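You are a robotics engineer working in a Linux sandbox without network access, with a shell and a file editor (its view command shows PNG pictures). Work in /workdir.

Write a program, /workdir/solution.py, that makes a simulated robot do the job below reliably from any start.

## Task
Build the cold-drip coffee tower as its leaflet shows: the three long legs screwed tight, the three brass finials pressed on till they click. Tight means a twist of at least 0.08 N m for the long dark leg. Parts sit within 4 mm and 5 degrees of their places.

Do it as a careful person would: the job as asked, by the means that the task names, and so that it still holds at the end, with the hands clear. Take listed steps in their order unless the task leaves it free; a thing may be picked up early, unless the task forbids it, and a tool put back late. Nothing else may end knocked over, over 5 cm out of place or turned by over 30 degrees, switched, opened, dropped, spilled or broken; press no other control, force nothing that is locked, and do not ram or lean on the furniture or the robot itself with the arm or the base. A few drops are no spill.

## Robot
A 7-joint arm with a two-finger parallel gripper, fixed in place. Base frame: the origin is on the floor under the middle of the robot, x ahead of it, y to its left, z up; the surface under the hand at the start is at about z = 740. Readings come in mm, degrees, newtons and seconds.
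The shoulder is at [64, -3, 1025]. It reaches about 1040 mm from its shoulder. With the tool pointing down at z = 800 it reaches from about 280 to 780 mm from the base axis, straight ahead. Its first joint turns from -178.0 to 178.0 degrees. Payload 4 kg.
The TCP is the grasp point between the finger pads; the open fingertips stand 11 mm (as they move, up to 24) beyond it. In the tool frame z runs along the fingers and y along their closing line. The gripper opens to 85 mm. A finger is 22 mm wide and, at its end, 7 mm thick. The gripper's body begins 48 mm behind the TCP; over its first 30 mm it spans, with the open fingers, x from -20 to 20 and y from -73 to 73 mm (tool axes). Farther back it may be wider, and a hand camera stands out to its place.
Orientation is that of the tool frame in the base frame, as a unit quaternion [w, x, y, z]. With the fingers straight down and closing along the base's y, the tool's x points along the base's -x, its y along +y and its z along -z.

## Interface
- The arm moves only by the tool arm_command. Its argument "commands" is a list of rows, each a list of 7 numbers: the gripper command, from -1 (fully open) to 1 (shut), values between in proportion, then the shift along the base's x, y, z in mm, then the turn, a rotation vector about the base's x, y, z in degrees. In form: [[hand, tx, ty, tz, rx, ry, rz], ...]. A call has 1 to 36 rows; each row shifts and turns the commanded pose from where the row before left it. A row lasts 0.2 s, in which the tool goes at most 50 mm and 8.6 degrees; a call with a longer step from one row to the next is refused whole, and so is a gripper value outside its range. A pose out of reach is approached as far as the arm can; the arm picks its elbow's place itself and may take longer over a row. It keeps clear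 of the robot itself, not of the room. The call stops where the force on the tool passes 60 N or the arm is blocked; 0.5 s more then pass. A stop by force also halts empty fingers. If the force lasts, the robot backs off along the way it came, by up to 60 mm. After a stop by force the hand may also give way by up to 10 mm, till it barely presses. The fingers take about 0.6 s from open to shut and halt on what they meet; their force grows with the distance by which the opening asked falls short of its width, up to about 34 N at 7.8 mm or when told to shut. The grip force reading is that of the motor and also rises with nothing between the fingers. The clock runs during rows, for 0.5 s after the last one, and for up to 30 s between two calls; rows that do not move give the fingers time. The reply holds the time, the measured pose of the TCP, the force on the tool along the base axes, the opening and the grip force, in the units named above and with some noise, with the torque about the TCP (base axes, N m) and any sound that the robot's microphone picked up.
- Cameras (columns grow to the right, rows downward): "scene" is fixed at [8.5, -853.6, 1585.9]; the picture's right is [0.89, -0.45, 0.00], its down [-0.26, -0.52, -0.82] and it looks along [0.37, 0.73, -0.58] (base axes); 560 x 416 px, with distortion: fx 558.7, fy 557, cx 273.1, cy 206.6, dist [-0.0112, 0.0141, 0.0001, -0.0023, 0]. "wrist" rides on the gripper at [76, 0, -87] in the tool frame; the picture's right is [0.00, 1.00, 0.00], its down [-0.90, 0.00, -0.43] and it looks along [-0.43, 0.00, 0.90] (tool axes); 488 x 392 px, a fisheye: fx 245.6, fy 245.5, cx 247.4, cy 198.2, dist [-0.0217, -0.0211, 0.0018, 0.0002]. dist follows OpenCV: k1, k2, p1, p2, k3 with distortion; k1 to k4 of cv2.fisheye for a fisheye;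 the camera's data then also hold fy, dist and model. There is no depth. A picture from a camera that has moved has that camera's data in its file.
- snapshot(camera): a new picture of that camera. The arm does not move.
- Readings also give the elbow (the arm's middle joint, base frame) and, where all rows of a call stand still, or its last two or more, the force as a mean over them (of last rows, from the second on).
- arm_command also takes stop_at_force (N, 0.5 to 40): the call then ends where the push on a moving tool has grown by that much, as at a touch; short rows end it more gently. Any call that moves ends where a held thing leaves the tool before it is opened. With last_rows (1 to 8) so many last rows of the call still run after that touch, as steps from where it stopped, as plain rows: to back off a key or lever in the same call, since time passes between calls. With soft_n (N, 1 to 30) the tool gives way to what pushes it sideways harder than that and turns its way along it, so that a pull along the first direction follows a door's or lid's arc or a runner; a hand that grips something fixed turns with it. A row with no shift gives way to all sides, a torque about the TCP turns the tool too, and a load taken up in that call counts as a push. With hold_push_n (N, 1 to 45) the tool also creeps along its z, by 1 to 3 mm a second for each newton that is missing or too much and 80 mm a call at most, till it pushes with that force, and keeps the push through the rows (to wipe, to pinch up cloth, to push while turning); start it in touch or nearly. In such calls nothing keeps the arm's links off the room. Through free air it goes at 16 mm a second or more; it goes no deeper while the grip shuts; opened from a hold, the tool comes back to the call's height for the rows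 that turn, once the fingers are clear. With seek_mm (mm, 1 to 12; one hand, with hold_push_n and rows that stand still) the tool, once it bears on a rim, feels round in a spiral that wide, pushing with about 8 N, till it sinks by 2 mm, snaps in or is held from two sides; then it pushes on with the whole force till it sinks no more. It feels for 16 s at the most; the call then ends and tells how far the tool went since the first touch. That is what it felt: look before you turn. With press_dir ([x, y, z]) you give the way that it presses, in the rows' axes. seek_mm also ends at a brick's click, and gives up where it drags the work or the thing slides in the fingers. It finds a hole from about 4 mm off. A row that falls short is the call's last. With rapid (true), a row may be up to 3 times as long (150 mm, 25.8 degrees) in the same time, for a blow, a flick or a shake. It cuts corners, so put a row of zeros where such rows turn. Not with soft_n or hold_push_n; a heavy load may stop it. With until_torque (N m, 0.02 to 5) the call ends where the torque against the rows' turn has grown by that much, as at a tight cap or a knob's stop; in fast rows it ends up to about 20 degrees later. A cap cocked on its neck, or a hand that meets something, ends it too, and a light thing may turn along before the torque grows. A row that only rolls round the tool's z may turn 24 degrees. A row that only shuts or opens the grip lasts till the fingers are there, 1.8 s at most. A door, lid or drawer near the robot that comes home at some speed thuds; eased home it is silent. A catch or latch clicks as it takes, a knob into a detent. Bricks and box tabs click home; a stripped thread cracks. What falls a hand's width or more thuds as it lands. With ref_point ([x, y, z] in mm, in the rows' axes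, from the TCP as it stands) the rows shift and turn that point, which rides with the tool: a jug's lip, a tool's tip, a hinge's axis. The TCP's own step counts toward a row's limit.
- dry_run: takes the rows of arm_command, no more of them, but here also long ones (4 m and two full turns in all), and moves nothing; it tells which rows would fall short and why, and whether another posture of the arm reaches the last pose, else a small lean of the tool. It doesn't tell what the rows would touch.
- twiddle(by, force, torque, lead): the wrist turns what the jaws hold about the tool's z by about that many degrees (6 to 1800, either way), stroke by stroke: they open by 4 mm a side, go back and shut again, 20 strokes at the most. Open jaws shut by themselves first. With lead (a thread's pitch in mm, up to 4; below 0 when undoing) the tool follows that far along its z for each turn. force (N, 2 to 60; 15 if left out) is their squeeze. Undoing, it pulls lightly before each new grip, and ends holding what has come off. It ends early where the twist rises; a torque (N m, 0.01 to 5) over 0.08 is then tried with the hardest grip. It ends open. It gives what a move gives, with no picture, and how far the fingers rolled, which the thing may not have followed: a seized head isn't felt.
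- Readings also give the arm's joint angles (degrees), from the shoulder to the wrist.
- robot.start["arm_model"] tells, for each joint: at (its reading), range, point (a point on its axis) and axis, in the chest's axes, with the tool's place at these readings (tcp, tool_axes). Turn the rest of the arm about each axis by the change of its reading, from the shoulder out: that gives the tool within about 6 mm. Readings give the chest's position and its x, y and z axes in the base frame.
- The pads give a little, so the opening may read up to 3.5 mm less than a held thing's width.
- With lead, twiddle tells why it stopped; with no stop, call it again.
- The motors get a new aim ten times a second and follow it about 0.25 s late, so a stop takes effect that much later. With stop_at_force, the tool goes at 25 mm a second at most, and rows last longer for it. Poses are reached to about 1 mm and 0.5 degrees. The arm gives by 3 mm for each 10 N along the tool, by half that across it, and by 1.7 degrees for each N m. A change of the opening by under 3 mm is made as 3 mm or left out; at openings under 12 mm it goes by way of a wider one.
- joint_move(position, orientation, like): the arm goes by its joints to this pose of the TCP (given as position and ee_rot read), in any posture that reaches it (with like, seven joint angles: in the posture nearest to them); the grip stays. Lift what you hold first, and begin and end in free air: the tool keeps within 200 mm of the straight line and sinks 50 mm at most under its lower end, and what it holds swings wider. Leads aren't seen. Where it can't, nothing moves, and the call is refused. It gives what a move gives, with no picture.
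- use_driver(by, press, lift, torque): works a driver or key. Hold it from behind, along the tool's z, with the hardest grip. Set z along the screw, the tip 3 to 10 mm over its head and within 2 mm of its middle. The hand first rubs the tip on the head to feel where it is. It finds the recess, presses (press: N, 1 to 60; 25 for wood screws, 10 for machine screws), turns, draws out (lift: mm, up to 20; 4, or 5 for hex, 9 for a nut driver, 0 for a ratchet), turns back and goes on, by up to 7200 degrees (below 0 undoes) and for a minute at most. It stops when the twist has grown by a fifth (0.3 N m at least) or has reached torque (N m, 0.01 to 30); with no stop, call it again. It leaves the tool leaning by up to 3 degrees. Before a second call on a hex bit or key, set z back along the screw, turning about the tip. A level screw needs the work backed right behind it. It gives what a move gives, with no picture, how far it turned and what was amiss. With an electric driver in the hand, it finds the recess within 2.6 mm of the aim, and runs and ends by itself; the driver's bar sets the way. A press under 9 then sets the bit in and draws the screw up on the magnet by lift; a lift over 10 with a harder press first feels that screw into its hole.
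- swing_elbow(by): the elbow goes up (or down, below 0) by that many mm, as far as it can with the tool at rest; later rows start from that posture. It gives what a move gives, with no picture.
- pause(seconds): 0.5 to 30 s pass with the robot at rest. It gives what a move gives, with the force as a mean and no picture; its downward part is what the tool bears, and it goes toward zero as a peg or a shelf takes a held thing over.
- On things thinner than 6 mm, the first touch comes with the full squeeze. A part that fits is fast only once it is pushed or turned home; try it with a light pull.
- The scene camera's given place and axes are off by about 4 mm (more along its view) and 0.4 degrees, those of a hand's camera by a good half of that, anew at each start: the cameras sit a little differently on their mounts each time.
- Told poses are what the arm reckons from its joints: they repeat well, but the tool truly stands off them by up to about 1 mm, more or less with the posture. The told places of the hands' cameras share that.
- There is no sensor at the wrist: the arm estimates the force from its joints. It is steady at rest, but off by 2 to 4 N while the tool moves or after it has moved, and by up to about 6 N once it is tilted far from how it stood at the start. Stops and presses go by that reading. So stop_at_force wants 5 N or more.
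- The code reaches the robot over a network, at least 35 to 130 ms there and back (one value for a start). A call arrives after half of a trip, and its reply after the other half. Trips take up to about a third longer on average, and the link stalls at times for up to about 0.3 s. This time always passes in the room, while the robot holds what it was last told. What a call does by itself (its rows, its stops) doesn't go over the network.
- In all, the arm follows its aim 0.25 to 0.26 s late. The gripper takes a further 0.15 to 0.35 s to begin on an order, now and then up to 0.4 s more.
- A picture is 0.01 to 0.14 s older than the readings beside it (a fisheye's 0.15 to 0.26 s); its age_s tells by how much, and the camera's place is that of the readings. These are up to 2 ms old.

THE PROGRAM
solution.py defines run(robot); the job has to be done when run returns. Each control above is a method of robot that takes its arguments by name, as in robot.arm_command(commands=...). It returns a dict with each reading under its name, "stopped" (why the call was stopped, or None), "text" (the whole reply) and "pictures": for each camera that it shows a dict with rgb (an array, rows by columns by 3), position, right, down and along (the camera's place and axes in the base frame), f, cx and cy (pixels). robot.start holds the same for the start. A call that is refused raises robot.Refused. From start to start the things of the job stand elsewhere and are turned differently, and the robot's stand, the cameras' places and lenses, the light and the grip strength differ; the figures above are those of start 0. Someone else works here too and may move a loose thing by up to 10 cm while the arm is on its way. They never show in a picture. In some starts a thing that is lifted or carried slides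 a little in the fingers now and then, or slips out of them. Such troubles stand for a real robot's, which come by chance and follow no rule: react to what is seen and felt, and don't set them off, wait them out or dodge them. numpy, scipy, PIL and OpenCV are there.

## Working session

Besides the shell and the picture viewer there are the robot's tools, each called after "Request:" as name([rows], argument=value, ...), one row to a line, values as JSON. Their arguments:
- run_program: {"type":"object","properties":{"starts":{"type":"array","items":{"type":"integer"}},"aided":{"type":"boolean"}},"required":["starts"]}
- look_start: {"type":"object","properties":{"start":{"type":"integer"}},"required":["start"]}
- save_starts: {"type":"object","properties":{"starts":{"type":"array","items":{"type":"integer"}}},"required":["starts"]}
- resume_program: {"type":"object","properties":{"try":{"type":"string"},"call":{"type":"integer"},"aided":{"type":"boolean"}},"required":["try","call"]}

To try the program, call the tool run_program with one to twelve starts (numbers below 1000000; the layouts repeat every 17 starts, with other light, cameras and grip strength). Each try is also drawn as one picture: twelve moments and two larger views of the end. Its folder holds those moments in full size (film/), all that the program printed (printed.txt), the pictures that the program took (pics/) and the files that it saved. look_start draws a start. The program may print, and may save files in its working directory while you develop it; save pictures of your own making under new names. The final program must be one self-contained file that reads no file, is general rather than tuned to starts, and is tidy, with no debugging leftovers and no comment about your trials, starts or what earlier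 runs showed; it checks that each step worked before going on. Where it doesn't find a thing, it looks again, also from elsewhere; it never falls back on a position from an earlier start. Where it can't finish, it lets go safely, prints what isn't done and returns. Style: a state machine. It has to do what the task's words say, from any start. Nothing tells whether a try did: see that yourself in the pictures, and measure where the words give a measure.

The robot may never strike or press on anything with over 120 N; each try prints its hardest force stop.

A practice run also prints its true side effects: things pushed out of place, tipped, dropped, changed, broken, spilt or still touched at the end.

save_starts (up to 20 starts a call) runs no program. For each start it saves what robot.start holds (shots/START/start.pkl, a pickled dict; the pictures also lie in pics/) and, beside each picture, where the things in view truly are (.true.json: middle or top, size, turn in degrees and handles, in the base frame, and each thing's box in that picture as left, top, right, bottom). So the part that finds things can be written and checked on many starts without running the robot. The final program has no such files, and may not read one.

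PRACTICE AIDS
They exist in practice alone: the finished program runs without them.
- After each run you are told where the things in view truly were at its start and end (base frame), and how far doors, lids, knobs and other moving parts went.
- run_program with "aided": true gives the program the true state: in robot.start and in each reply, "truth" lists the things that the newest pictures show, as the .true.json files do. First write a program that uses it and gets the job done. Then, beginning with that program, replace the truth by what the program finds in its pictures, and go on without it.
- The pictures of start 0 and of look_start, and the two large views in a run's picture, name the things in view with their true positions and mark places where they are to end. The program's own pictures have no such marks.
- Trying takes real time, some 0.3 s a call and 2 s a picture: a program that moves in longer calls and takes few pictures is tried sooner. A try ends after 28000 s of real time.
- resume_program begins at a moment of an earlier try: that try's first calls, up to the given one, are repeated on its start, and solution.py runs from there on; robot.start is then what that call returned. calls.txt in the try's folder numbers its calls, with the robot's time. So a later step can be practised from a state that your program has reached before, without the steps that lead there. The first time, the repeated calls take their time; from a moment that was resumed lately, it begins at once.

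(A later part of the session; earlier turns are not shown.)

View /workdir/runs/034_start27/film.png

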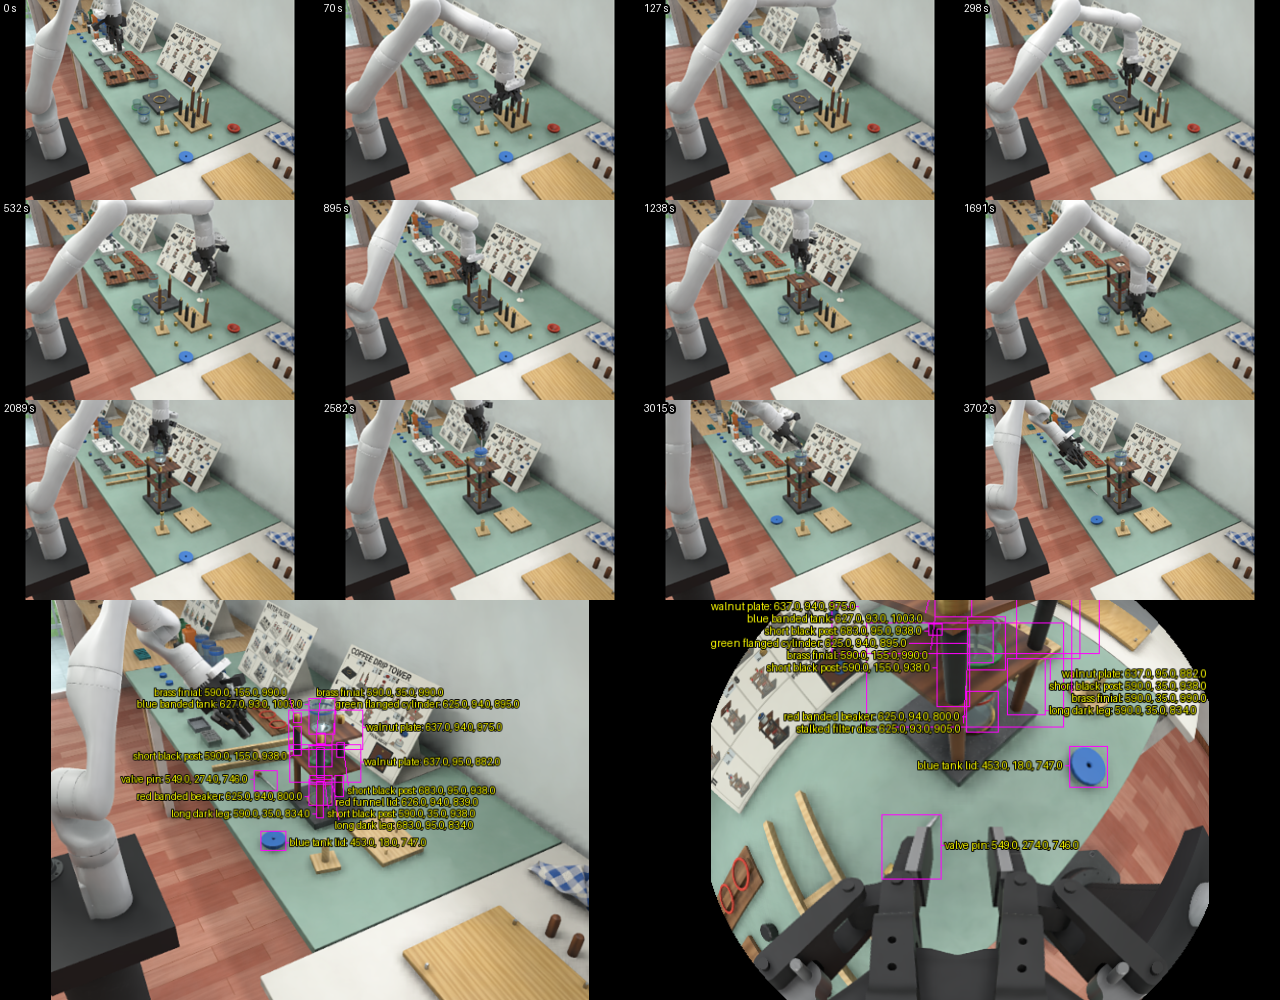

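```bash
cd /workdir; cat src/a_head.py src/g_job.py | head -330
```

```text
"""Builds the cold-drip coffee tower. Lengths are in mm, angles in degrees, forces in newtons."""
from contextlib import suppress
from copy import copy
from dataclasses import dataclass, field, replace
from itertools import product

import cv2
import numpy as np
from scipy.ndimage import gaussian_filter1d
from scipy.spatial import Delaunay
from scipy.spatial.transform import Rotation

UP = np.array([0.0, 0.0, 1.0])
TABLE = 740.0


class Trouble(Exception):
    """Something did not go as intended; the message says what was seen or felt."""


# ---------------------------------------------------------------- geometry

def unit(v):
    v = np.asarray(v, float)
    return v / (np.linalg.norm(v, axis=-1, keepdims=True) + 1e-12)


def wrap(angle):
    return (angle + 180.0) % 360.0 - 180.0


def heading(angle):
    a = np.radians(angle)
    return np.stack([np.cos(a), np.sin(a), 0 * a], -1)


def bearing(v):
    v = np.asarray(v, float)
    return np.degrees(np.arctan2(v[..., 1], v[..., 0]))


def turn(vector):
    """The rotation matrix of a rotation vector."""
    return Rotation.from_rotvec(vector, degrees=True).as_matrix()


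def turn_vector(matrix):
    return Rotation.from_matrix(matrix).as_rotvec(degrees=True)


def pointing_down(yaw, lean=0.0):
    """Tool axes with the camera's side toward `yaw` and the fingers swung that way by `lean`."""
    return turn(UP * yaw) @ turn([0, -lean, 0]) @ np.diag([1.0, -1.0, -1.0])


@dataclass
class Pose:
    p: np.ndarray
    R: np.ndarray = field(default_factory=lambda: np.eye(3))

    def __post_init__(self):
        self.p = np.array(self.p, float)

    def __call__(self, points):
        return np.asarray(points, float) @ self.R.T + self.p

    def __matmul__(self, other):
        return Pose(self(other.p), self.R @ other.R)

    def inverse(self):
        return Pose(-self.p @ self.R, self.R.T)

    def moved(self, shift):
        return Pose(self.p + shift, self.R)

    def at_height(self, z):
        return Pose([self.p[0], self.p[1], z], self.R)

    @property
    def yaw(self):
        return float(bearing(self.R[:, 0]))

    @property
    def tilt(self):
        return float(np.degrees(np.arccos(np.clip(self.R[2, 2], -1, 1))))


def standing(x, y, z, yaw=0.0):
    return Pose([x, y, z], turn(UP * yaw))


def tipped(tilt):
    return Pose((0, 0, 0), turn([0, tilt, 0]))



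# ---------------------------------------------------------------- the job

SWEEP = [(330, a) for a in (-65, -35, -5, 25, 55)] + [(560, a) for a in (55, 31, 7, -17, -41, -65)]
THREAD = 4.0
PECKS = [np.zeros(3), *(1.3 * heading(np.arange(0, 360, 60))), *(2.6 * heading(np.arange(30, 360, 60)))]
PATIENCE = 12


def aloft(distance, azimuth):
    """A pose high over the table."""
    return Pose(SHOULDER + heading(azimuth) * distance, pointing_down(azimuth, 10)).at_height(1130)


class Job:
    """The state machine: each state is a method that returns the next one."""

    def __init__(self, robot):
        self.robot, self.arm, self.scene = robot, Arm(robot), Scene()
        self.table_colour, self.mount_error = np.array([140.0, 170.0, 155.0]), None
        self.views, self.checked, self.cleared = [], [], []
        self.part = self.plan = self.shelf = self.stroke = None
        self.hold = self.held_width = self.origin = None
        self.felt_home = False
        self.troubles = self.attempts = 0

    def run(self):
        state = self.survey
        while state:
            try:
                state = state()
            except (Trouble, self.robot.Refused) as trouble:
                print(f"trouble with part {len(self.scene.built) + 1}: {trouble}")
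                self.troubles += 1
                state = self.recover if self.troubles <= PATIENCE and self.arm.knocks < 3 else self.give_up

    # ---- moving and looking

    def in_the_way(self):
        return self.scene.things(but=[self.part] if self.hold else [])

    def body(self):
        opening = max(self.arm.opening, 8)
        return laden(self.part, self.hold, opening) if self.hold else skin_of(hand_solids(opening))

    def way_to(self, goal):
        return route(self.arm.pose, goal, self.body(), self.in_the_way(), CARRYING if self.hold else EMPTY_HANDED)

    def travel(self, goal):
        poses = self.way_to(goal)
        if poses is None:
            raise Trouble("there is no free way for the hand")
        self.arm.follow(poses)

    def open_wide(self):
        """Opens the hand, after rising to where the fingers have room for that."""
        heights = np.arange(0, 300, 10)
        points = self.arm.pose(skin_of(hand_solids(WIDE_OPEN))) + np.outer(heights, UP)[:, None]
        height = heights[np.argmax(crowding(points, self.scene.things()) < 100)]
        if height:
            self.arm.rise(height + 5)
        self.arm.grip(WIDE_OPEN)

    def picture(self):
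        self.arm.rest()
        view = View(self.robot.snapshot(camera="wrist")["pictures"]["wrist"], self.table_colour)
        self.table_colour = view.table_colour
        if self.mount_error is not None:
            view.mount(self.mount_error)
        view.hide(self.arm.pose, hand_solids(self.arm.opening))
        return view

    def look_at(self, point, distance, turned=0.0, through=(), leaning=0.0):
        """A picture of a point from about that distance, with the hand turned about so far off its azimuth."""
        sight = np.array([-np.sin(np.radians(20)), 0, np.cos(np.radians(20))])
        poses, costs = [], []
        for farther, roll, lean in product((0, 60, 130, 220), range(-150, 151, 15), (0, 12, 25, 40, 55, -15)):
            axes = pointing_down(bearing(point - SHOULDER) + roll, lean)
            poses.append(Pose(point - axes @ (sight * (distance + farther) + CAMERA), axes))
            costs.append(farther / 40 + abs(roll - turned) / 15 + abs(lean - leaning) / 12)
        body, things = self.body(), self.in_the_way()
        around = point + 14 * heading(np.arange(0, 360, 60))
        for hidden, k in product((0, 3, 6), np.argsort(costs)):
            pose = poses[k]
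            if (slack(pose.p, pose.R) > 6 and blocked(around, pose(CAMERA), self.scene.things(through)).sum() <= hidden
                    and pose_costs([pose], body, things)[0] < 4 and self.way_to(pose)):
                self.travel(pose)
                return self.picture()
        raise Trouble("there is no place to look from")

    # ---- the part in the hand

    def goal(self):
        """The pose that the part is being taken to."""
        return (self.shelf or self.scene.seat()) @ self.plan.rest

    def entry(self):
        return 0.0 if self.shelf else self.scene.step.entry

    def tool_at_goal(self, above):
        return (self.goal() @ self.hold.inverse()).moved(above * UP)

    def height_over_goal(self):
        return self.arm.pose(self.hold.p)[2] - self.goal().p[2]

    def start_of_seat(self):
        """How far over its seat the part comes to rest by itself."""
        return THREAD if self.scene.step.kind is LEG else 0.0

    def holds(self):
        return bool(self.hold) and abs(self.arm.opening - self.held_width) < 1.8

    def confirm_hold(self):
        if not self.holds():
            raise Trouble(f"the {self.part.kind.name} has slipped out of the fingers")
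        self.part.pose = self.arm.pose @ self.hold

    def pivot(self):
        """A frame between the pads, with its axes across them, toward them and up."""
        return standing(*self.part.pose(self.plan.grip.middle), bearing(self.arm.pose.R[:, 1]) - 90)

    def fit_hold(self, view, spread, searches):
        return self.scene.fit([view], [self.part], spread, searches, self.pivot())

    def inspect_hold(self):
        """Takes a picture of the part in the fingers, and follows it where it has plainly swung or slid sideways."""
        view, part = self.picture(), self.part
        self.confirm_hold()
        straight, swung = (self.fit_hold(view, spread, (18, 12, 7, 4, 2, 2))
                           for spread in ((0, 0, 8, 0, 0, 0), (1, 0, 8, 0, 4, 1)))
        if swung.reaches(0.65) and swung.met > 1.3 * straight.met:
            middle = part.pose(self.plan.grip.middle)
            part.pose = (swung.change @ part.pose).moved((middle - swung.change(middle)) * UP)
            self.hold = self.arm.pose.inverse() @ part.pose
        return view.without([part, Thing(part.kind, part.pose.moved(-SLIDE * UP))])

    def come_within_reach(self):
        """Turns the goal about its axis where the arm could not otherwise hold the part straight over it."""
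        rests = [standing(0, 0, 0, spin) @ self.plan.rest for spin in sorted(wrap(np.array(ALL_ROUND)), key=abs)]
        tools = [(self.scene.seat() @ rest @ self.hold.inverse()).moved((self.entry() + 16) * UP) for rest in rests]
        best = np.argmax([min(slack(tool.p, tool.R), -3) for tool in tools])
        if best:
            self.plan.rest = rests[best]
            self.arm.follow([tools[best]])

    def sight_pin(self):
        """Holds the valve pin beside the lid's hole, where its tip shows well, and follows it where it has swung."""
        for _ in range(3):
            self.arm.settle(self.tool_at_goal(self.entry() + 16).moved(17 * self.arm.pose.R[:, 1]), self.hold.p)
            view = self.picture().without(thing for thing in self.scene.built if thing.kind is FINIAL)
            self.confirm_hold()
            pivot = self.pivot()
            swing = find_swing(view, self.part, pivot)
            self.hold = self.arm.pose.inverse() @ Pose(pivot.p, pivot.R @ turn(swing)) @ pivot.inverse() @ self.part.pose
            self.come_within_reach()
            if np.linalg.norm(swing) < 2:
                return

    def lower(self, aside):
        """Takes the part that far to the side of its seat and lowers it till it touches; tells at what height."""
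        near = self.entry() + 3
        self.arm.settle(self.tool_at_goal(max(self.height_over_goal(), near)).moved(aside), self.hold.p)
        if not self.arm.feel((near - self.height_over_goal()) * UP):
            self.arm.settle(self.tool_at_goal(near).moved(aside), self.hold.p)
            self.arm.feel(-(near + 6 - self.start_of_seat()) * UP)
        self.confirm_hold()
        return self.height_over_goal()

    def lift_off(self):
        """Lifts the part over the rim of its seat, even if it has slid far down in the fingers."""
        self.arm.rise(self.entry() + 4 - np.clip(self.height_over_goal() - 30, 0, self.entry()), 4.0)

    def goes_home(self, aside):
        if self.part.kind is VALVE:
            self.sight_pin()
        if self.lower(aside) > self.start_of_seat() + 2:
            self.arm.press(10)
            self.confirm_hold()
        if abs(self.height_over_goal() - self.start_of_seat()) <= (ASKEW if self.plan.grip.tilt else 2.5):
            return True
        self.arm.ease_off()
        self.lift_off()
        return False

    def find_shelf(self):
        """A free spot to which the part in the hand can be taken, or else the place that it came from."""
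        for spot in self.scene.free_spots(self.part):
            shelves = [spot @ standing(0, 0, 0, spin) for spin in ALL_ROUND]
            tools = [shelf @ self.plan.rest @ self.hold.inverse() for shelf in shelves]
            costs = pose_costs(tools, skin_of(hand_solids(self.arm.opening + 10)), self.in_the_way(), HEADROOM)
            if costs.min() < 100 and self.way_to(tools[costs.argmin()].moved(HEADROOM * UP)):
                return shelves[costs.argmin()]
        return self.origin @ self.plan.rest.inverse()

    def clear_part(self):
        """Raises the fingers till they are over the part."""
        self.arm.rise(max(self.part.skin[:, 2].max() + 12 - self.arm.pose(self.body())[:, 2].min(), 10))

    # ---- states

    def survey(self):
        """Sweeps the camera over the table and finds the tower and the parts."""
        if self.scene.base:
            self.travel(aloft(330, bearing(self.arm.pose.p - SHOULDER)))
        self.arm.grip(WIDE_OPEN)
        self.arm.unfold(aloft(*SWEEP[0]).moved(20 * UP))
        self.views = []
        for place in SWEEP:
            self.arm.follow([aloft(*place)], 45)
            self.views.append(self.picture())
        if self.mount_error is None:
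            likeness, pose = Chart(self.views, (520, 0), 680, 4.0).find(BASE)[0]
            if likeness < 0.4:
                raise Trouble("the base is not to be seen")
            self.scene.base = Thing(BASE, pose)
        elif not self.scene.follow_tower(self.views) and not self.scene.find_tower(self.views):
            raise Trouble("the tower is not to be seen")
        self.scene.find_others(self.views)
        if self.mount_error is None:
            return self.calibrate
        self.scene.take_stock(self.views)
        self.scene.note_bare_table()
        return self.choose

    def calibrate(self):
        """Looks at the base from several sides, to learn how the camera sits on the hand."""
        scene = self.scene
        self.arm.raise_elbow()
        scene.find_missing(self.views)
        views = [self.look_at(scene.base.pose((5, 0, 30)), distance, turned, [scene.base])
                 for distance, turned in ((300, -105), (210, -75), (190, -15), (290, 15), (210, 60), (250, 105))]
        result = match(views, [scene.base], scene.things(but=[scene.base]), scene.base.pose, (10, 10, 0, 0, 0, 5),
                       (14, 9, 5, 3, 2, 2), (3, 3, 3, 0.5, 0.5, 0.5))
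        if not result.reaches(0.6):
            raise Trouble("the base is not where it was")
```

```bash
cd /workdir; sed -n 236,561p src/g_job.py
```

```text
            raise Trouble("the base is not where it was")
        scene.base.pose, self.mount_error = result.change @ scene.base.pose, result.mount
        self.views += views
        for view in self.views:
            view.mount(self.mount_error)
        scene.loose = []
        scene.find_others(self.views)
        scene.find_missing(self.views)
        scene.note_rest()
        scene.note_bare_table()
        scene.note_start(self.views)
        return self.choose

    def choose(self):
        """Picks out the next part, or first one that the growing tower would box in."""
        scene = self.scene
        if len(scene.built) == len(STEPS):
            return self.finish
        kind = scene.step.kind
        for thing in scene.loose:
            if thing.kind is not kind and thing not in self.checked:
                self.checked.append(thing)
                if not thing.upright or boxed_in(scene, thing):
                    self.part = thing
                    return self.prepare
        candidates = [thing for thing in scene.loose if thing.kind is kind]
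        if candidates:
            if self.part not in candidates:
                self.part = min(candidates, key=lambda thing: np.linalg.norm(thing.pose.p - scene.seat().p))
            return self.prepare
        if self.felt_home and self.troubles > 2:
            self.part = Thing(kind, scene.seat())
            scene.loose.append(self.part)
            return self.accept
        self.part, scene.ghosts = None, []
        scene.upset.setdefault(kind, scene.seat().p)
        raise Trouble(f"no {kind.name} is to be seen")

    def examine(self):
        """Has a close look at the part; tells whether it is there."""
        scene, part = self.scene, self.part
        in_stand = part.kind is VALVE and part.upright
        if part.kind in scene.upset and not scene.in_seat(part) and not in_stand:
            views = [self.look_at(part.middle, 170 + part.kind.height / 2, turned, [part], -15) for turned in (-105, 0, 105)]
            return scene.identify(views, part) > (0.27 if part.kind in (BEAKER, TANK, CYLINDER, FILTER) else 0.4)
        views = (self.look_at(part.middle, distance + part.kind.height / 2, turned, [part], -15 * in_stand)
                 for distance, turned in ((230, 0), (290, 75)))
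        return any(scene.refine([view], part) for view in views)

    def prepare(self):
        """Plans how to take the part to its seat, or else to a better place on the table."""
        scene, part = self.scene, self.part
        self.attempts += 1
        if self.attempts > PATIENCE + 4:
            return self.give_up
        self.open_wide()
        self.arm.raise_elbow()
        if not self.examine():
            scene.rule_out(part)
            raise Trouble(f"the {part.kind.name} is not where it was")
        self.shelf = self.plan = None
        if part.kind is scene.step.kind and (part.upright or part.kind is VALVE):
            self.plan = plan_to_seat(scene, part)
        if self.plan is None:
            self.shelf, self.plan = plan_to_table(scene, part)
        return self.grasp if self.plan else self.make_room

    def make_room(self):
        """Pushes a part that the hand cannot grip into the open, or else first moves aside what stands nearest to it."""
        scene, part = self.scene, self.part
        self.stroke = plan_push(scene, part)
        if self.stroke:
            return self.push
        distances = {thing: thing.beside(part.skin).min() for thing in scene.loose if thing not in (part, *self.cleared)}
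        for thing in sorted(distances, key=distances.get):
            self.shelf, self.plan = plan_to_table(scene, thing) if distances[thing] < 110 else (None, None)
            if self.plan:
                self.part = thing
                self.cleared.append(thing)
                return self.grasp
        raise Trouble(f"the hand cannot get at the {part.kind.name}")

    def push(self):
        """Pushes the part along with the shut fingers."""
        start, shift = self.stroke
        rise = (self.part.skin[:, 2].max() + 12 - start(skin_of(hand_solids(0)))[:, 2].min()) * UP
        self.arm.grip(0)
        self.travel(start.moved(rise))
        self.arm.settle(start.moved(rise))
        if self.arm.feel(-rise, 9.0, 4.0) or self.arm.feel(shift, 9.0, 4.0):
            self.scene.barred.append(start)
        self.part.pose = self.part.pose.moved((self.arm.pose.p - start.p) * (1, 1, 0))
        self.scene.lose(self.part)
        self.arm.follow([self.arm.pose.moved(-4 * unit(shift))])
        self.arm.rise(rise[2] + 20)
        return self.search

    def grasp(self):
        """Hovers over the part, looks closely, goes down and grips it."""
        part, grip = self.part, self.plan.grip
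        rise = hover(part, grip)
        self.arm.grip(grip.width + grip.play)
        self.travel((part.pose @ self.plan.tool).moved(rise))
        result = self.scene.fit([self.picture()], [part], (4, 4, 0, 0, 0, 2), (8, 5, 3, 2))
        if result.reaches():
            part.pose = result.change @ part.pose
        elif (result.shown >= 20 and not result.reaches(0.5 if part.upright else 0.3) and self.troubles < 4
              and not self.scene.in_seat(part)):
            self.scene.rule_out(part)
            raise Trouble(f"the {part.kind.name} is not where it was")
        target = part.pose @ self.plan.tool
        self.arm.settle(target.moved(rise))
        if self.arm.feel(target.p - self.arm.pose.p, 9.0, 4.0):
            self.scene.barred.append(target)
            raise Trouble(f"the fingers met something on their way to the {part.kind.name}")
        self.arm.settle(target, (0, 0, fingertips(grip.width)))
        self.arm.grip(grip.width - 5)
        self.arm.rest(1)
        if abs(self.arm.opening - grip.width + 0.3) > 2.5:
            raise Trouble(f"the fingers did not close on the {part.kind.name}")
        hold = self.arm.pose.inverse() @ part.pose
        self.hold, self.held_width = hold.moved((0, -hold(grip.middle)[1], 0)), self.arm.opening
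        if part.kind in (LEG, FINIAL) and self.scene.in_seat(part):
            return self.release
        self.felt_home, self.origin = False, part.pose
        self.confirm_hold()
        result = self.fit_hold(self.picture(), (1.5, 0.3, 0, 0, 0, 2), (6, 4, 2, 2))
        if result.reaches(0.65):
            self.hold = self.arm.pose.inverse() @ result.change @ part.pose
        return self.draw_out if part.kind in self.scene.upset else self.carry

    def draw_out(self):
        """Takes up a part that may be caught on something by feel, and out from under the tower's plates."""
        if any(self.arm.feel(shift, 9.0, 4.0) for shift in (8 * UP, self.plan.way_out, 12 * UP)):
            self.part.pose, self.hold = self.arm.pose @ self.hold, None
            raise Trouble(f"the {self.part.kind.name} is caught on something")
        return self.carry

    def carry(self):
        """Lifts the part, takes it over its seat and measures both."""
        self.arm.rise(20, 4.0)
        if self.part.kind is PLATE and not self.shelf:
            aside = -165 * unit(self.scene.base.pose.R @ np.multiply(self.plan.grip.middle, (1, 1, 0)))
            lookouts = [self.tool_at_goal(self.entry() + above).moved(aside) for above in range(70, 20, -10)]
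            for lookout in [pose for pose in lookouts if slack(pose.p, pose.R) > 4 and self.way_to(pose)][:1]:
                self.travel(lookout)
                self.find_seat(self.inspect_hold())
        self.travel(self.tool_at_goal(self.entry() + HEADROOM))
        view = self.inspect_hold()
        if self.shelf:
            return self.put_down
        if self.part.kind is not PLATE:
            self.find_seat(view)
        return self.seat

    def find_seat(self, view):
        if not self.scene.follow_tower([view]):
            raise Trouble("the tower is not where it was")

    def put_down(self):
        self.arm.settle(self.tool_at_goal(HEADROOM), self.hold.p)
        self.arm.feel(-(HEADROOM + 8) * UP)
        self.confirm_hold()
        return self.release

    def seat(self):
        """Lowers the part into its seat by feel."""
        self.arm.heard = ""
        return self.release if self.goes_home(PECKS[0]) else self.probe

    def probe(self):
        """Sets the part on the rim of its seat, to feel how far it has slid down in the fingers."""
        slide = self.lower(6.5 * self.arm.pose.R[:, 1] * (1, 1, 0)) - self.entry()
        self.arm.ease_off()
        if not -4 < slide < 32:
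            raise Trouble("the seat is not to be felt where it should be")
        self.hold = self.hold.moved(-slide * UP @ self.arm.pose.R)
        self.arm.rise(3, 4.0)
        self.inspect_hold()
        return self.peck

    def peck(self):
        """Tries the seat again, and then a little to each side."""
        if any(self.goes_home(aside) for aside in PECKS):
            return self.release
        raise Trouble(f"the {self.part.kind.name} does not go into its seat")

    def release(self):
        part = self.part
        self.arm.ease_off()
        part.pose, self.hold = self.arm.pose @ self.hold, None
        self.arm.grip(self.plan.grip.width + 10)
        if self.shelf:
            self.clear_part()
            part.pose = self.goal()
            return self.search if self.troubles > 1 else self.choose
        self.felt_home = part.kind not in (LEG, FINIAL)
        return {LEG: self.screw, FINIAL: self.snap_on}.get(part.kind, self.check)

    def screw(self):
        """Turns the leg down its stud till the twist rises, then nips it up till it slips in the hardest grip."""
        seat, grip = self.scene.seat(), GRIPS[LEG][0]
        start = Pose(seat.p) @ grip.tool(bearing(seat.p - SHOULDER) + 60, 0)
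        turned = 0.0
        for _ in range(6):
            above = start.moved(max(THREAD - turned / 360, 0) * UP)
            self.arm.follow([above])
            self.arm.settle(above)
            rolled, tight = self.arm.twiddle(520, 0.14)
            turned += rolled
            if self.arm.opening < 10:
                raise Trouble("the leg is not between the fingers")
            if tight and (turned > 1300 or rolled < 20):
                break
        else:
            raise Trouble("the leg does not come tight")
        self.arm.grip(0)
        self.arm.send([(0, 0, 0, 0, 0, -4)] * 6 + [np.zeros(6)] * 2)
        self.arm.grip(grip.width + 10)
        self.part.pose, self.felt_home = seat, True
        return self.check

    def snap_on(self):
        """Presses the finial with the shut fingertips, harder and harder, till it clicks."""
        self.clear_part()
        self.arm.grip(0)
        top = self.scene.seat()((0, 0, FINIAL.height + 7))
        leans = [(yaw, lean) for lean in (0, 6, -6, 12, -12) for yaw in range(0, 360, 15)]
        poses = [Pose(top, pointing_down(*way)) @ Pose((0, 0, -fingertips(0))) for way in leans]
        costs = pose_costs(poses, self.body(), self.scene.things(but=[self.part]), 10)
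        above = poses[np.argmin(costs + [abs(lean) / 3 + abs(wrap(yaw - self.arm.pose.yaw)) / 90 for yaw, lean in leans])]
        self.travel(above.moved(10 * UP))
        self.arm.settle(above, (0, 0, fingertips(0)))
        self.arm.feel(-12 * UP)
        for _ in range(32):
            if "snap" in self.arm.heard or self.arm.force[2] > 53:
                break
            self.arm.send([(0, 0, -2, 0, 0, 0), np.zeros(6)])
        self.arm.send([(0, 0, 10, 0, 0, 0)] * 4)
        if "snap" not in self.arm.heard:
            raise Trouble("the finial has not clicked")
        self.felt_home = True
        return self.check

    def check(self):
        """Looks from several sides whether the part sits where it belongs."""
        scene, part = self.scene, self.part
        self.clear_part()
        self.open_wide()
        for sides in ((-45, 45), (-100, 0, 100)):
            views = [self.look_at(part.pose((0, 0, part.kind.height)), 180, turned, [part]) for turned in sides]
            scene.follow_tower(views, (12, 7, 4, 2))
            part.pose = seat = scene.seat()
            if scene.refine(views, part, (2, 2, 0.5, 2, 2, 2), (5, 3, 2, 2), 0.6 if part.kind is VALVE else 0.38):
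                break
        else:
            if part.kind is VALVE:
                scene.lose(part)
            raise Trouble(f"the {part.kind.name} is not to be seen in its place")
        off = np.linalg.norm((part.middle - seat((0, 0, part.kind.height / 2))) * (1, 1, 0.8))
        if off > 3.5 or part.pose.tilt > 4:
            raise Trouble(f"the {part.kind.name} sits {off:.0f} mm and {part.pose.tilt:.0f} degrees off its place")
        part.pose = standing(*part.middle[:2], seat.p[2], seat.yaw)
        return self.accept

    def accept(self):
        self.scene.loose.remove(self.part)
        self.scene.built.append(self.part)
        self.scene.barred, self.cleared, self.part, self.felt_home = [], [], None, False
        self.troubles = self.attempts = 0
        return self.choose

    def recover(self):
        """Gets clear, then tries again with what is still in the hand, or looks for what is not."""
        scene, part = self.scene, self.part
        self.arm.rest()
        if self.holds():
            if self.troubles > 1 and part.kind is not VALVE and not self.shelf:
                self.shelf = self.find_shelf()
            self.arm.rise(self.entry() + 10)
            return self.carry
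        if self.hold:
            part.pose, self.hold = self.arm.pose @ self.hold, None
            if not self.shelf and np.linalg.norm((part.pose.p - scene.seat().p)[:2]) < 10:
                part.pose = scene.seat().moved(self.start_of_seat() * UP)
            elif part.kind is VALVE and part.upright and np.linalg.norm((part.pose.p - self.origin.p)[:2]) < 25:
                part.pose = self.origin
            else:
                part.pose = standing(*part.middle[:2], TABLE)
                scene.lose(part)
        if part:
            scene.upset.setdefault(part.kind, part.middle)
        if self.arm.opening > self.arm.asked + 1:
            self.arm.grip(self.arm.opening + 8)
        self.arm.rise(50)
        return self.search if part else self.survey

    def search(self):
        """Looks round the place where the part was last seen, and over the whole table if it is not there."""
        self.open_wide()
        self.views = [self.look_at(self.part.middle, 330, turned, [self.part]) for turned in (-75, 0, 75)]
        self.scene.take_stock(self.views)
        return self.survey if self.troubles > 1 or self.scene.lacks(self.part.kind) else self.choose

    def give_up(self):
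        """Puts down what is in the hand, gets clear and tells what is missing."""
        with suppress(Trouble, self.robot.Refused):
            if self.holds():
                self.shelf = self.find_shelf()
                self.travel(self.tool_at_goal(HEADROOM))
        with suppress(Trouble, self.robot.Refused):
            if self.holds():
                self.arm.feel(-(self.arm.pose.p[2] - TABLE) * UP, pace=4.0)
            self.arm.grip(self.arm.opening + 12)
            self.arm.rise(100)
        print("not done:", ", ".join(step.kind.name for step in STEPS[len(self.scene.built):]))
        return None

    def finish(self):
        self.travel(aloft(330, bearing(self.arm.pose.p - SHOULDER)))
        print("the tower is built")
        return None


def run(robot):
    Job(robot).run()
```

```bash
cd /workdir; awk -F'[ :]+' '{print}' runs/034_start27/calls.txt | sed -n '1030,1260p' | cut -c1-150
```

```text
1030 2150.9 s arm_command
1031 2151.9 s arm_command
1032 2152.9 s arm_command
1033 2153.9 s arm_command
1034 2154.9 s arm_command
1035 2156.3 s arm_command
1036 2157.1 s arm_command
1037 2158.1 s arm_command
1038 2158.1 s snapshot
1039 2160.2 s arm_command
1040 2168.2 s arm_command
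1041 2169.2 s arm_command
1042 2170.8 s arm_command
1043 2172.3 s arm_command
1044 2178.1 s arm_command
1045 2179.1 s arm_command
1046 2179.2 s snapshot
1047 2184.9 s arm_command
1048 2185.8 s arm_command
1049 2185.9 s snapshot
1050 2191.4 s arm_command
1051 2192.4 s arm_command
1052 2192.5 s snapshot
1053 2211.5 s arm_command
1054 2219.6 s arm_command
1055 2221.2 s arm_command
1056 2222.2 s arm_command
1057 2222.2 s snapshot
1058 2227.8 s arm_command
1059 2228.8 s arm_command
1060 2228.9 s snapshot
1061 2234.3 s arm_command
1062 2235.3 s arm_command
1063 2235.4 s snapshot
1064 2242.3 s arm_command
1065 2247.8 s arm_command
1066 2248.8 s arm_command
1067 2248.8 s snapshot
1068 2249.9 s arm_command
1069 2250.9 s arm_command
1070 2251.9 s arm_command
1071 2252.9 s arm_command
1072 2253.9 s arm_command
1073 2254.9 s arm_command
1074 2255.9 s arm_command
1075 2256.9 s arm_command
1076 2259.5 s arm_command
1077 2260.4 s arm_command
1078 2261.4 s arm_command
1079 2262.9 s arm_command
1080 2264.3 s arm_command
1081 2265.3 s arm_command
1082 2266.9 s arm_command
1083 2268.3 s arm_command
1084 2276.7 s arm_command
1085 2282.1 s arm_command
1086 2283.1 s arm_command
1087 2283.2 s snapshot
1088 2288.5 s arm_command
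1089 2289.5 s arm_command
1090 2289.6 s snapshot
1091 2294.9 s arm_command
1092 2295.9 s arm_command
1093 2296.0 s snapshot
1094 2301.0 s arm_command
1095 2301.8 s arm_command
1096 2304.6 s joint_move
1097 2305.6 s arm_command
1098 2306.6 s arm_command
1099 2306.7 s snapshot
1100 2308.4 s arm_command
1101 2309.4 s arm_command
1102 2309.5 s snapshot
1103 2311.3 s arm_command
1104 2312.3 s arm_command
1105 2312.4 s snapshot
1106 2314.1 s arm_command
1107 2315.1 s arm_command
1108 2315.2 s snapshot
1109 2316.8 s arm_command
1110 2317.8 s arm_command
1111 2317.9 s snapshot
1112 2320.0 s arm_command
1113 2321.0 s arm_command
1114 2321.1 s snapshot
1115 2323.3 s arm_command
1116 2324.3 s arm_command
1117 2324.4 s snapshot
1118 2326.5 s arm_command
1119 2327.5 s arm_command
1120 2327.6 s snapshot
1121 2329.6 s arm_command
1122 2330.6 s arm_command
1123 2330.8 s snapshot
1124 2332.9 s arm_command
1125 2333.8 s arm_command
1126 2334.1 s snapshot
1127 2336.3 s arm_command
1128 2337.3 s arm_command
1129 2337.4 s snapshot
1130 2346.1 s arm_command
1131 2347.5 s swing_elbow
1132 2355.7 s arm_command
1133 2358.4 s arm_command
1134 2359.4 s arm_command
1135 2359.5 s snapshot
1136 2366.3 s arm_command
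1137 2367.3 s arm_command
1138 2367.4 s snapshot
1139 2375.0 s arm_command
1140 2376.0 s arm_command
1141 2376.1 s snapshot
1142 2383.4 s arm_command
1143 2391.3 s arm_command
1144 2394.9 s arm_command
1145 2395.9 s arm_command
1146 2396.0 s snapshot
1147 2397.0 s arm_command
1148 2398.0 s arm_command
1149 2399.0 s arm_command
1150 2400.0 s arm_command
1151 2401.0 s arm_command
1152 2401.9 s arm_command
1153 2402.9 s arm_command
1154 2403.9 s arm_command
1155 2406.1 s arm_command
1156 2407.1 s arm_command
1157 2408.1 s arm_command
1158 2409.1 s arm_command
1159 2410.1 s arm_command
1160 2411.1 s arm_command
1161 2412.1 s arm_command
1162 2413.3 s arm_command
1163 2414.1 s arm_command
1164 2415.0 s arm_command
1165 2415.1 s snapshot
1166 2416.4 s arm_command
1167 2417.2 s arm_command
1168 2418.6 s arm_command
1169 2420.6 s arm_command
1170 2428.5 s arm_command
1171 2429.4 s arm_command
1172 2430.5 s arm_command
1173 2430.6 s snapshot
1174 2432.2 s arm_command
1175 2433.2 s arm_command
1176 2434.2 s arm_command
1177 2435.2 s arm_command
1178 2436.2 s arm_command
1179 2443.2 s arm_command
1180 2444.2 s arm_command
1181 2445.2 s arm_command
1182 2446.2 s arm_command
1183 2447.2 s arm_command
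1184 2450.5 s arm_command
1185 2452.7 s arm_command
1186 2453.6 s arm_command
1187 2455.0 s arm_command
1188 2456.2 s arm_command
1189 2457.3 s arm_command
1190 2460.5 s arm_command
1191 2461.5 s arm_command
1192 2461.6 s snapshot
1193 2466.1 s arm_command
1194 2467.1 s arm_command
1195 2467.2 s snapshot
1196 2469.2 s arm_command
1197 2470.5 s swing_elbow
1198 2476.4 s arm_command
1199 2477.4 s arm_command
1200 2477.5 s snapshot
1201 2480.6 s arm_command
1202 2484.0 s arm_command
1203 2484.9 s arm_command
1204 2485.0 s snapshot
1205 2486.1 s arm_command
1206 2487.0 s arm_command
1207 2488.0 s arm_command
1208 2489.0 s arm_command
1209 2490.0 s arm_command
1210 2491.0 s arm_command
1211 2492.0 s arm_command
1212 2493.0 s arm_command
1213 2495.2 s arm_command
1214 2496.2 s arm_command
1215 2497.1 s arm_command
1216 2498.1 s arm_command
1217 2499.1 s arm_command
1218 2500.1 s arm_command
1219 2501.1 s arm_command
1220 2502.1 s arm_command
1221 2503.1 s arm_command
1222 2504.8 s arm_command
1223 2505.6 s arm_command
1224 2506.6 s arm_command
1225 2506.7 s snapshot
1226 2508.7 s arm_command
1227 2516.6 s arm_command
1228 2517.8 s arm_command
1229 2518.8 s arm_command
1230 2518.9 s snapshot
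1231 2520.5 s arm_command
1232 2521.4 s arm_command
1233 2522.4 s arm_command
1234 2522.5 s snapshot
1235 2523.8 s arm_command
1236 2524.7 s arm_command
1237 2525.7 s arm_command
1238 2526.7 s arm_command
1239 2527.7 s arm_command
1240 2528.7 s arm_command
1241 2529.7 s arm_command
1242 2530.7 s arm_command
1243 2534.1 s arm_command
1244 2535.0 s arm_command
1245 2536.1 s arm_command
1246 2537.0 s arm_command
1247 2538.0 s arm_command
1248 2539.0 s arm_command
1249 2540.0 s arm_command
1250 2541.0 s arm_command
1251 2542.0 s arm_command
1252 2549.8 s arm_command
1253 2557.6 s arm_command
1254 2562.0 s arm_command
1255 2564.2 s arm_command
1256 2564.9 s arm_command
1257 2570.5 s arm_command
1258 2571.6 s arm_command
1259 2572.6 s arm_command
1260 2573.6 s arm_command
```

```bash
cd /workdir; cat dev/pics.py; ls runs/034_start27/pics | tail -5; cat src/d_arm.py
```

```text
import sys,glob,re,cv2,numpy as np
run=sys.argv[1]; a,b=int(sys.argv[2]),int(sys.argv[3]); cols=int(sys.argv[4]) if len(sys.argv)>4 else 6; sc=float(sys.argv[5]) if len(sys.argv)>5 else .66
F=sorted((int(re.search(r'(\d+)_wrist',f)[1]),f) for f in glob.glob(f'/workdir/runs/{run}/pics/*_wrist.png'))
ims=[]
for n,f in F:
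    if a<=n<=b: im=cv2.resize(cv2.imread(f),None,fx=sc,fy=sc,interpolation=cv2.INTER_AREA); cv2.putText(im,str(n),(3,14),0,.5,(0,255,255),1); ims.append(im)
while len(ims)%cols: ims.append(ims[0]*0)
cv2.imwrite('/workdir/tmp/a.png',np.vstack([np.hstack(ims[i:i+cols]) for i in range(0,len(ims),cols)]))
986_wrist.png
991_wrist.json
991_wrist.png
995_wrist.json
995_wrist.png


# ---------------------------------------------------------------- moving

SHOULDER = np.array([60.0, 0.0, 1025.0])
UPPER_ARM, FOREARM, WRIST_TO_TCP = 420.8, 314.3, 309.5
CAMERA = np.array([76.0, 0.0, -87.0])
WIDE_OPEN = 85.0
CARRYING, EMPTY_HANDED = 27.0, 135.0


def posture(position, axes):
    """The seven joint angles, with the elbow up, for tool positions and axes (which broadcast)."""
    wrist = position - WRIST_TO_TCP * axes[..., 2] - SHOULDER
    distance, azimuth = np.linalg.norm(wrist, axis=-1), bearing(wrist)
    elbow = np.arccos(np.clip((distance ** 2 - UPPER_ARM ** 2 - FOREARM ** 2) / (2 * UPPER_ARM * FOREARM), -1, 1))
    shoulder = np.arccos(wrist[..., 2] / distance) - np.arctan2(FOREARM * np.sin(elbow), UPPER_ARM + FOREARM * np.cos(elbow))
    forearm = heading(azimuth) * np.sin(shoulder + elbow)[..., None] + UP * np.cos(shoulder + elbow)[..., None]
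    side = heading(azimuth + 90)
    x, z, under = axes[..., 0], axes[..., 2], np.cross(side, forearm)
    twist = np.arctan2(-(z * side).sum(-1), (z * under).sum(-1))
    bend = np.arccos(np.clip((z * forearm).sum(-1), -1, 1))
    hinge = side * np.cos(twist)[..., None] + under * np.sin(twist)[..., None]
    roll = np.arctan2((x * hinge).sum(-1), (x * np.cross(z, hinge)).sum(-1))
    return np.stack([azimuth, *np.degrees([shoulder, 0 * elbow, elbow, twist, bend, roll])], -1)


def slack(position, axes):
    """By how many degrees the tightest joint stays inside its working range; below 0 is out of reach."""
    _, _, _, elbow, twist, bend, roll = np.moveaxis(posture(position, axes), -1, 0)
    return np.min([elbow - 22, 142 - elbow, 112 - bend, bend - 12, 120 - np.abs(twist), 168 - np.abs(roll)], axis=0)


def forearm_skin(positions, axes):
    """Points on the underside of the forearm, for each tool pose."""
    azimuth, shoulder = posture(positions, axes).T[:2]
    pitch = np.radians(shoulder)[:, None]
    elbow = SHOULDER + UPPER_ARM * (heading(azimuth) * np.sin(pitch) + UP * np.cos(pitch))
    wrist = positions - WRIST_TO_TCP * axes[:, :, 2]
    side = heading(azimuth + 90)
    under = unit(np.cross(side, wrist - elbow))
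    return np.stack([wrist + share * (elbow - wrist) + 58 * (side * x + under * y)
                     for share in np.linspace(0, 0.8, 12) for x, y, _ in heading(np.arange(0, 181, 30))], 1)


def gaps(points, things):
    """For each solid of the things: how far points (..., N, 3) lie beside it and above it."""
    middle = points.mean(-2)[..., :2]
    for thing in things:
        for pose, solid in thing.obstacles():
            if solid.beside(pose.inverse()(np.insert(middle, 2, pose.p[2], axis=-1))).min() < 190:
                local = pose.inverse()(points)
                yield solid.beside(local), local[..., 2] - solid.high


def crowding(points, things):
    """A cost for how near the points come to things; 100 or more where they would touch."""
    cost = np.zeros(points.shape[:-2])
    for beside, above in gaps(points, things):
        gap = np.maximum(beside, above).min(-1)
        cost += 6 * np.maximum(1 - gap / 18, 0) ** 2 + 100 * (gap < 2.4)
    return cost


def pose_costs(poses, body, things, rise=0.0):
    """How unfit each tool pose is, for reach (also when raised by `rise`) and for room; 100 or more is impossible."""
    places, axes = np.array([pose.p for pose in poses]), np.array([pose.R for pose in poses])
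    room = np.minimum(slack(places, axes), slack(places + rise * UP, axes))
    cost = 100.0 * (room < 1) + 3 * np.maximum(1 - room / 22, 0) ** 2 + (posture(places, axes)[:, 6] / 100) ** 2
    usable = cost < 100
    if usable.any():
        places, axes = places[usable], axes[usable]
        points = places[:, None] + body @ axes.transpose(0, 2, 1)
        cost[usable] += (crowding(points, things) + crowding(forearm_skin(places, axes), things)
                         + 100 * (points[..., 2].min(1) < TABLE + 0.5))
    return cost


def split_axes(pose):
    """A tool pose as distance and azimuth from the shoulder, roll, and the swing of the fingers off the vertical."""
    azimuth = bearing(pose.p - SHOULDER)
    axes = turn(-UP * azimuth) @ pose.R
    swing = unit(np.cross(-UP, axes[:, 2])) * np.degrees(np.arccos(np.clip(-axes[2, 2], -1, 1)))
    return np.r_[np.linalg.norm((pose.p - SHOULDER)[:2]), azimuth, bearing((turn(-swing) @ axes)[:, 0]), swing]


def route(start, goal, body, things, floor):
    """Poses that take `body` (points in the tool's frame) over the things to `goal`, `floor` or more over the table.

    None if there are none.
    """
    if slack(goal.p, goal.R) < -10:
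        return None
    first, last = split_axes(start), split_axes(goal)
    count = int(max(np.linalg.norm(goal.p - start.p) / 14, np.linalg.norm((last - first)[2:]) / 5, 3)) + 1
    index = np.arange(count)
    for inward in (0, 70, 140, 210):
        course = first + np.outer(index / index[-1], last - first)
        course[:, 0] -= inward * np.sin(np.pi * index / index[-1]).clip(0) ** 0.6
        places = SHOULDER * (1, 1, 0) + heading(course[:, 1]) * course[:, :1]
        axes = np.array([turn(UP * c[1]) @ turn(c[3:]) @ pointing_down(c[2]) for c in course])
        points = places[:, None] + body @ axes.transpose(0, 2, 1)
        lowest = points[..., 2].min(1)
        needed = TABLE + 15 - lowest
        for beside, above in gaps(points, things):
            needed = np.maximum(needed, np.where(beside < 12, 14 - above, 0).max(1))
        wished = np.maximum(needed, TABLE + floor - lowest)
        wished = (wished - 20 * np.maximum(np.abs(index[:, None] - index) - 2, 0)).max(1)
        wished = np.max([wished, start.p[2] - 20 * index, goal.p[2] - 20 * index[::-1]], 0)
        levels = wished[:, None] - np.arange(0, 300, 5)
        possible = (slack(places[:, None] + levels[..., None] * UP, axes[:, None]) > 0) & (levels >= needed[:, None])
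        if possible[1:].any(1).all():
            heights = np.where(possible.any(1), levels[index, possible.argmax(1)], start.p[2])
            return [Pose(place + z * UP, R) for place, z, R in zip(places, heights, axes)] + [goal]
    return None


class Arm:
    """The robot's controls, with the latest reading and what it has heard."""

    def __init__(self, robot):
        self.robot, self.reading = robot, robot.start
        self.asked = WIDE_OPEN
        self.heard, self.knocks = "", 0

    @property
    def pose(self):
        w, x, y, z = self.reading["ee_rot"]
        return Pose(self.reading["position"], Rotation.from_quat([x, y, z, w]).as_matrix())

    @property
    def opening(self):
        return self.reading["opening"]

    @property
    def force(self):
        return np.array(self.reading["wrist_force"])

    def note(self, reading):
        self.reading = reading
        self.heard += str(reading.get("heard") or "")

    def send(self, steps, **options):
        """Runs steps of shift and turn with the grip as it is; tells why they were stopped, if they were."""
        hand = float(np.clip(1 - 2 * self.asked / WIDE_OPEN, -1, 1))
        rows = [[hand, *map(float, step)] for step in steps]
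        for first in range(0, len(rows), 36):
            self.note(self.robot.arm_command(commands=rows[first:first + 36], **options))
            if self.reading["stopped"]:
                break
        return self.reading["stopped"]

    def rest(self, rows=2, **options):
        return self.send(np.zeros((rows, 6)), **options)

    def grip(self, opening):
        self.asked = min(opening, WIDE_OPEN)
        self.rest(1)

    def steps_to(self, poses, pace):
        """Steps through the poses, with a halt at each sharp corner."""
        steps, here, direction = [], self.pose, np.zeros(3)
        for pose in poses:
            step = np.r_[pose.p - here.p, turn_vector(pose.R @ here.R.T)]
            if steps and unit(step[:3]) @ direction < 0.7:
                steps.append(np.zeros(6))
            count = int(max(np.linalg.norm(step[:3]) / pace, np.linalg.norm(step[3:]) / 8)) + 1
            steps += [step / count] * count
            here, direction = pose, unit(step[:3])
        return steps

    def follow(self, poses, pace=30.0):
        """Moves through free air."""
        if self.send(self.steps_to(poses, pace) + [np.zeros(6)]):
            self.knocks += "force" in self.reading["stopped"]
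            raise Trouble(f"the arm was stopped on its way: {self.reading['stopped']}")
        if np.linalg.norm(self.pose.p - poses[-1].p) > 12:
            raise Trouble("the arm fell short of its aim")

    def rise(self, height, pace=15.0):
        """Goes straight up, by that much or as far as the arm reaches."""
        here, heights = self.pose, np.linspace(0, height, 12)
        within = slack(here.p + np.outer(heights, UP), here.R) > -3
        self.follow([here.moved(heights[within].max(initial=0) * UP)], pace)

    def settle(self, target, point=(0, 0, 0)):
        """Corrects till that point of the tool's frame is where it would be with the tool at `target`."""
        for _ in range(8):
            error, twist = target(point) - self.pose(point), turn_vector(target.R @ self.pose.R.T)
            askew = np.linalg.norm(twist) > 0.6
            if np.linalg.norm(error * (1, 1, 0.4)) < 0.35 and not askew:
                return
            step = np.r_[target.p - self.pose.p, twist] if askew else np.r_[error, 0, 0, 0]
            count = int(max(np.linalg.norm(step[:3]) / 15, np.linalg.norm(step[3:]) / 5)) + 1
            self.send([step * (1.0 if count > 1 else 0.7) / count] * count + [np.zeros(6)])

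    def feel(self, shift, force=7.0, pace=1.0):
        """Moves by `shift` or till something is touched; tells whether it was."""
        count = int(np.linalg.norm(shift) / pace) + 1
        return bool(self.send([np.r_[np.asarray(shift) / count, 0, 0, 0]] * count, stop_at_force=force))

    def press(self, force):
        self.rest(8, hold_push_n=force, press_dir=[0, 0, -1])

    def ease_off(self):
        """Takes back what the arm still presses down with."""
        self.send([(0, 0, 0.3 * max(self.force[2] - 2, 0), 0, 0, 0)])

    def twiddle(self, angle, torque):
        """Turns what stands between the fingers down its thread; tells how far, and whether the twist rose."""
        self.note(self.robot.twiddle(by=angle, force=20, torque=torque, lead=1.0))
        self.asked = self.opening
        return self.reading["fingers rolled"], "twist" in str(self.reading["stopped"])

    def raise_elbow(self):
        if abs(self.reading["joint angles"][2]) > 20:
            self.note(self.robot.swing_elbow(by=300))

    def unfold(self, pose):
        """Goes by the joints to the pose, in the posture that the rest of the job uses."""
        x, y, z, w = Rotation.from_matrix(pose.R).as_quat().tolist()
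        self.note(self.robot.joint_move(position=pose.p.tolist(), orientation=[w, x, y, z],
                                        like=posture(pose.p, pose.R).tolist()))
```

```bash
cd /workdir/dev; python pics.py 034_start27 1130 1330 6 0.6
```

```text
(no output)
```

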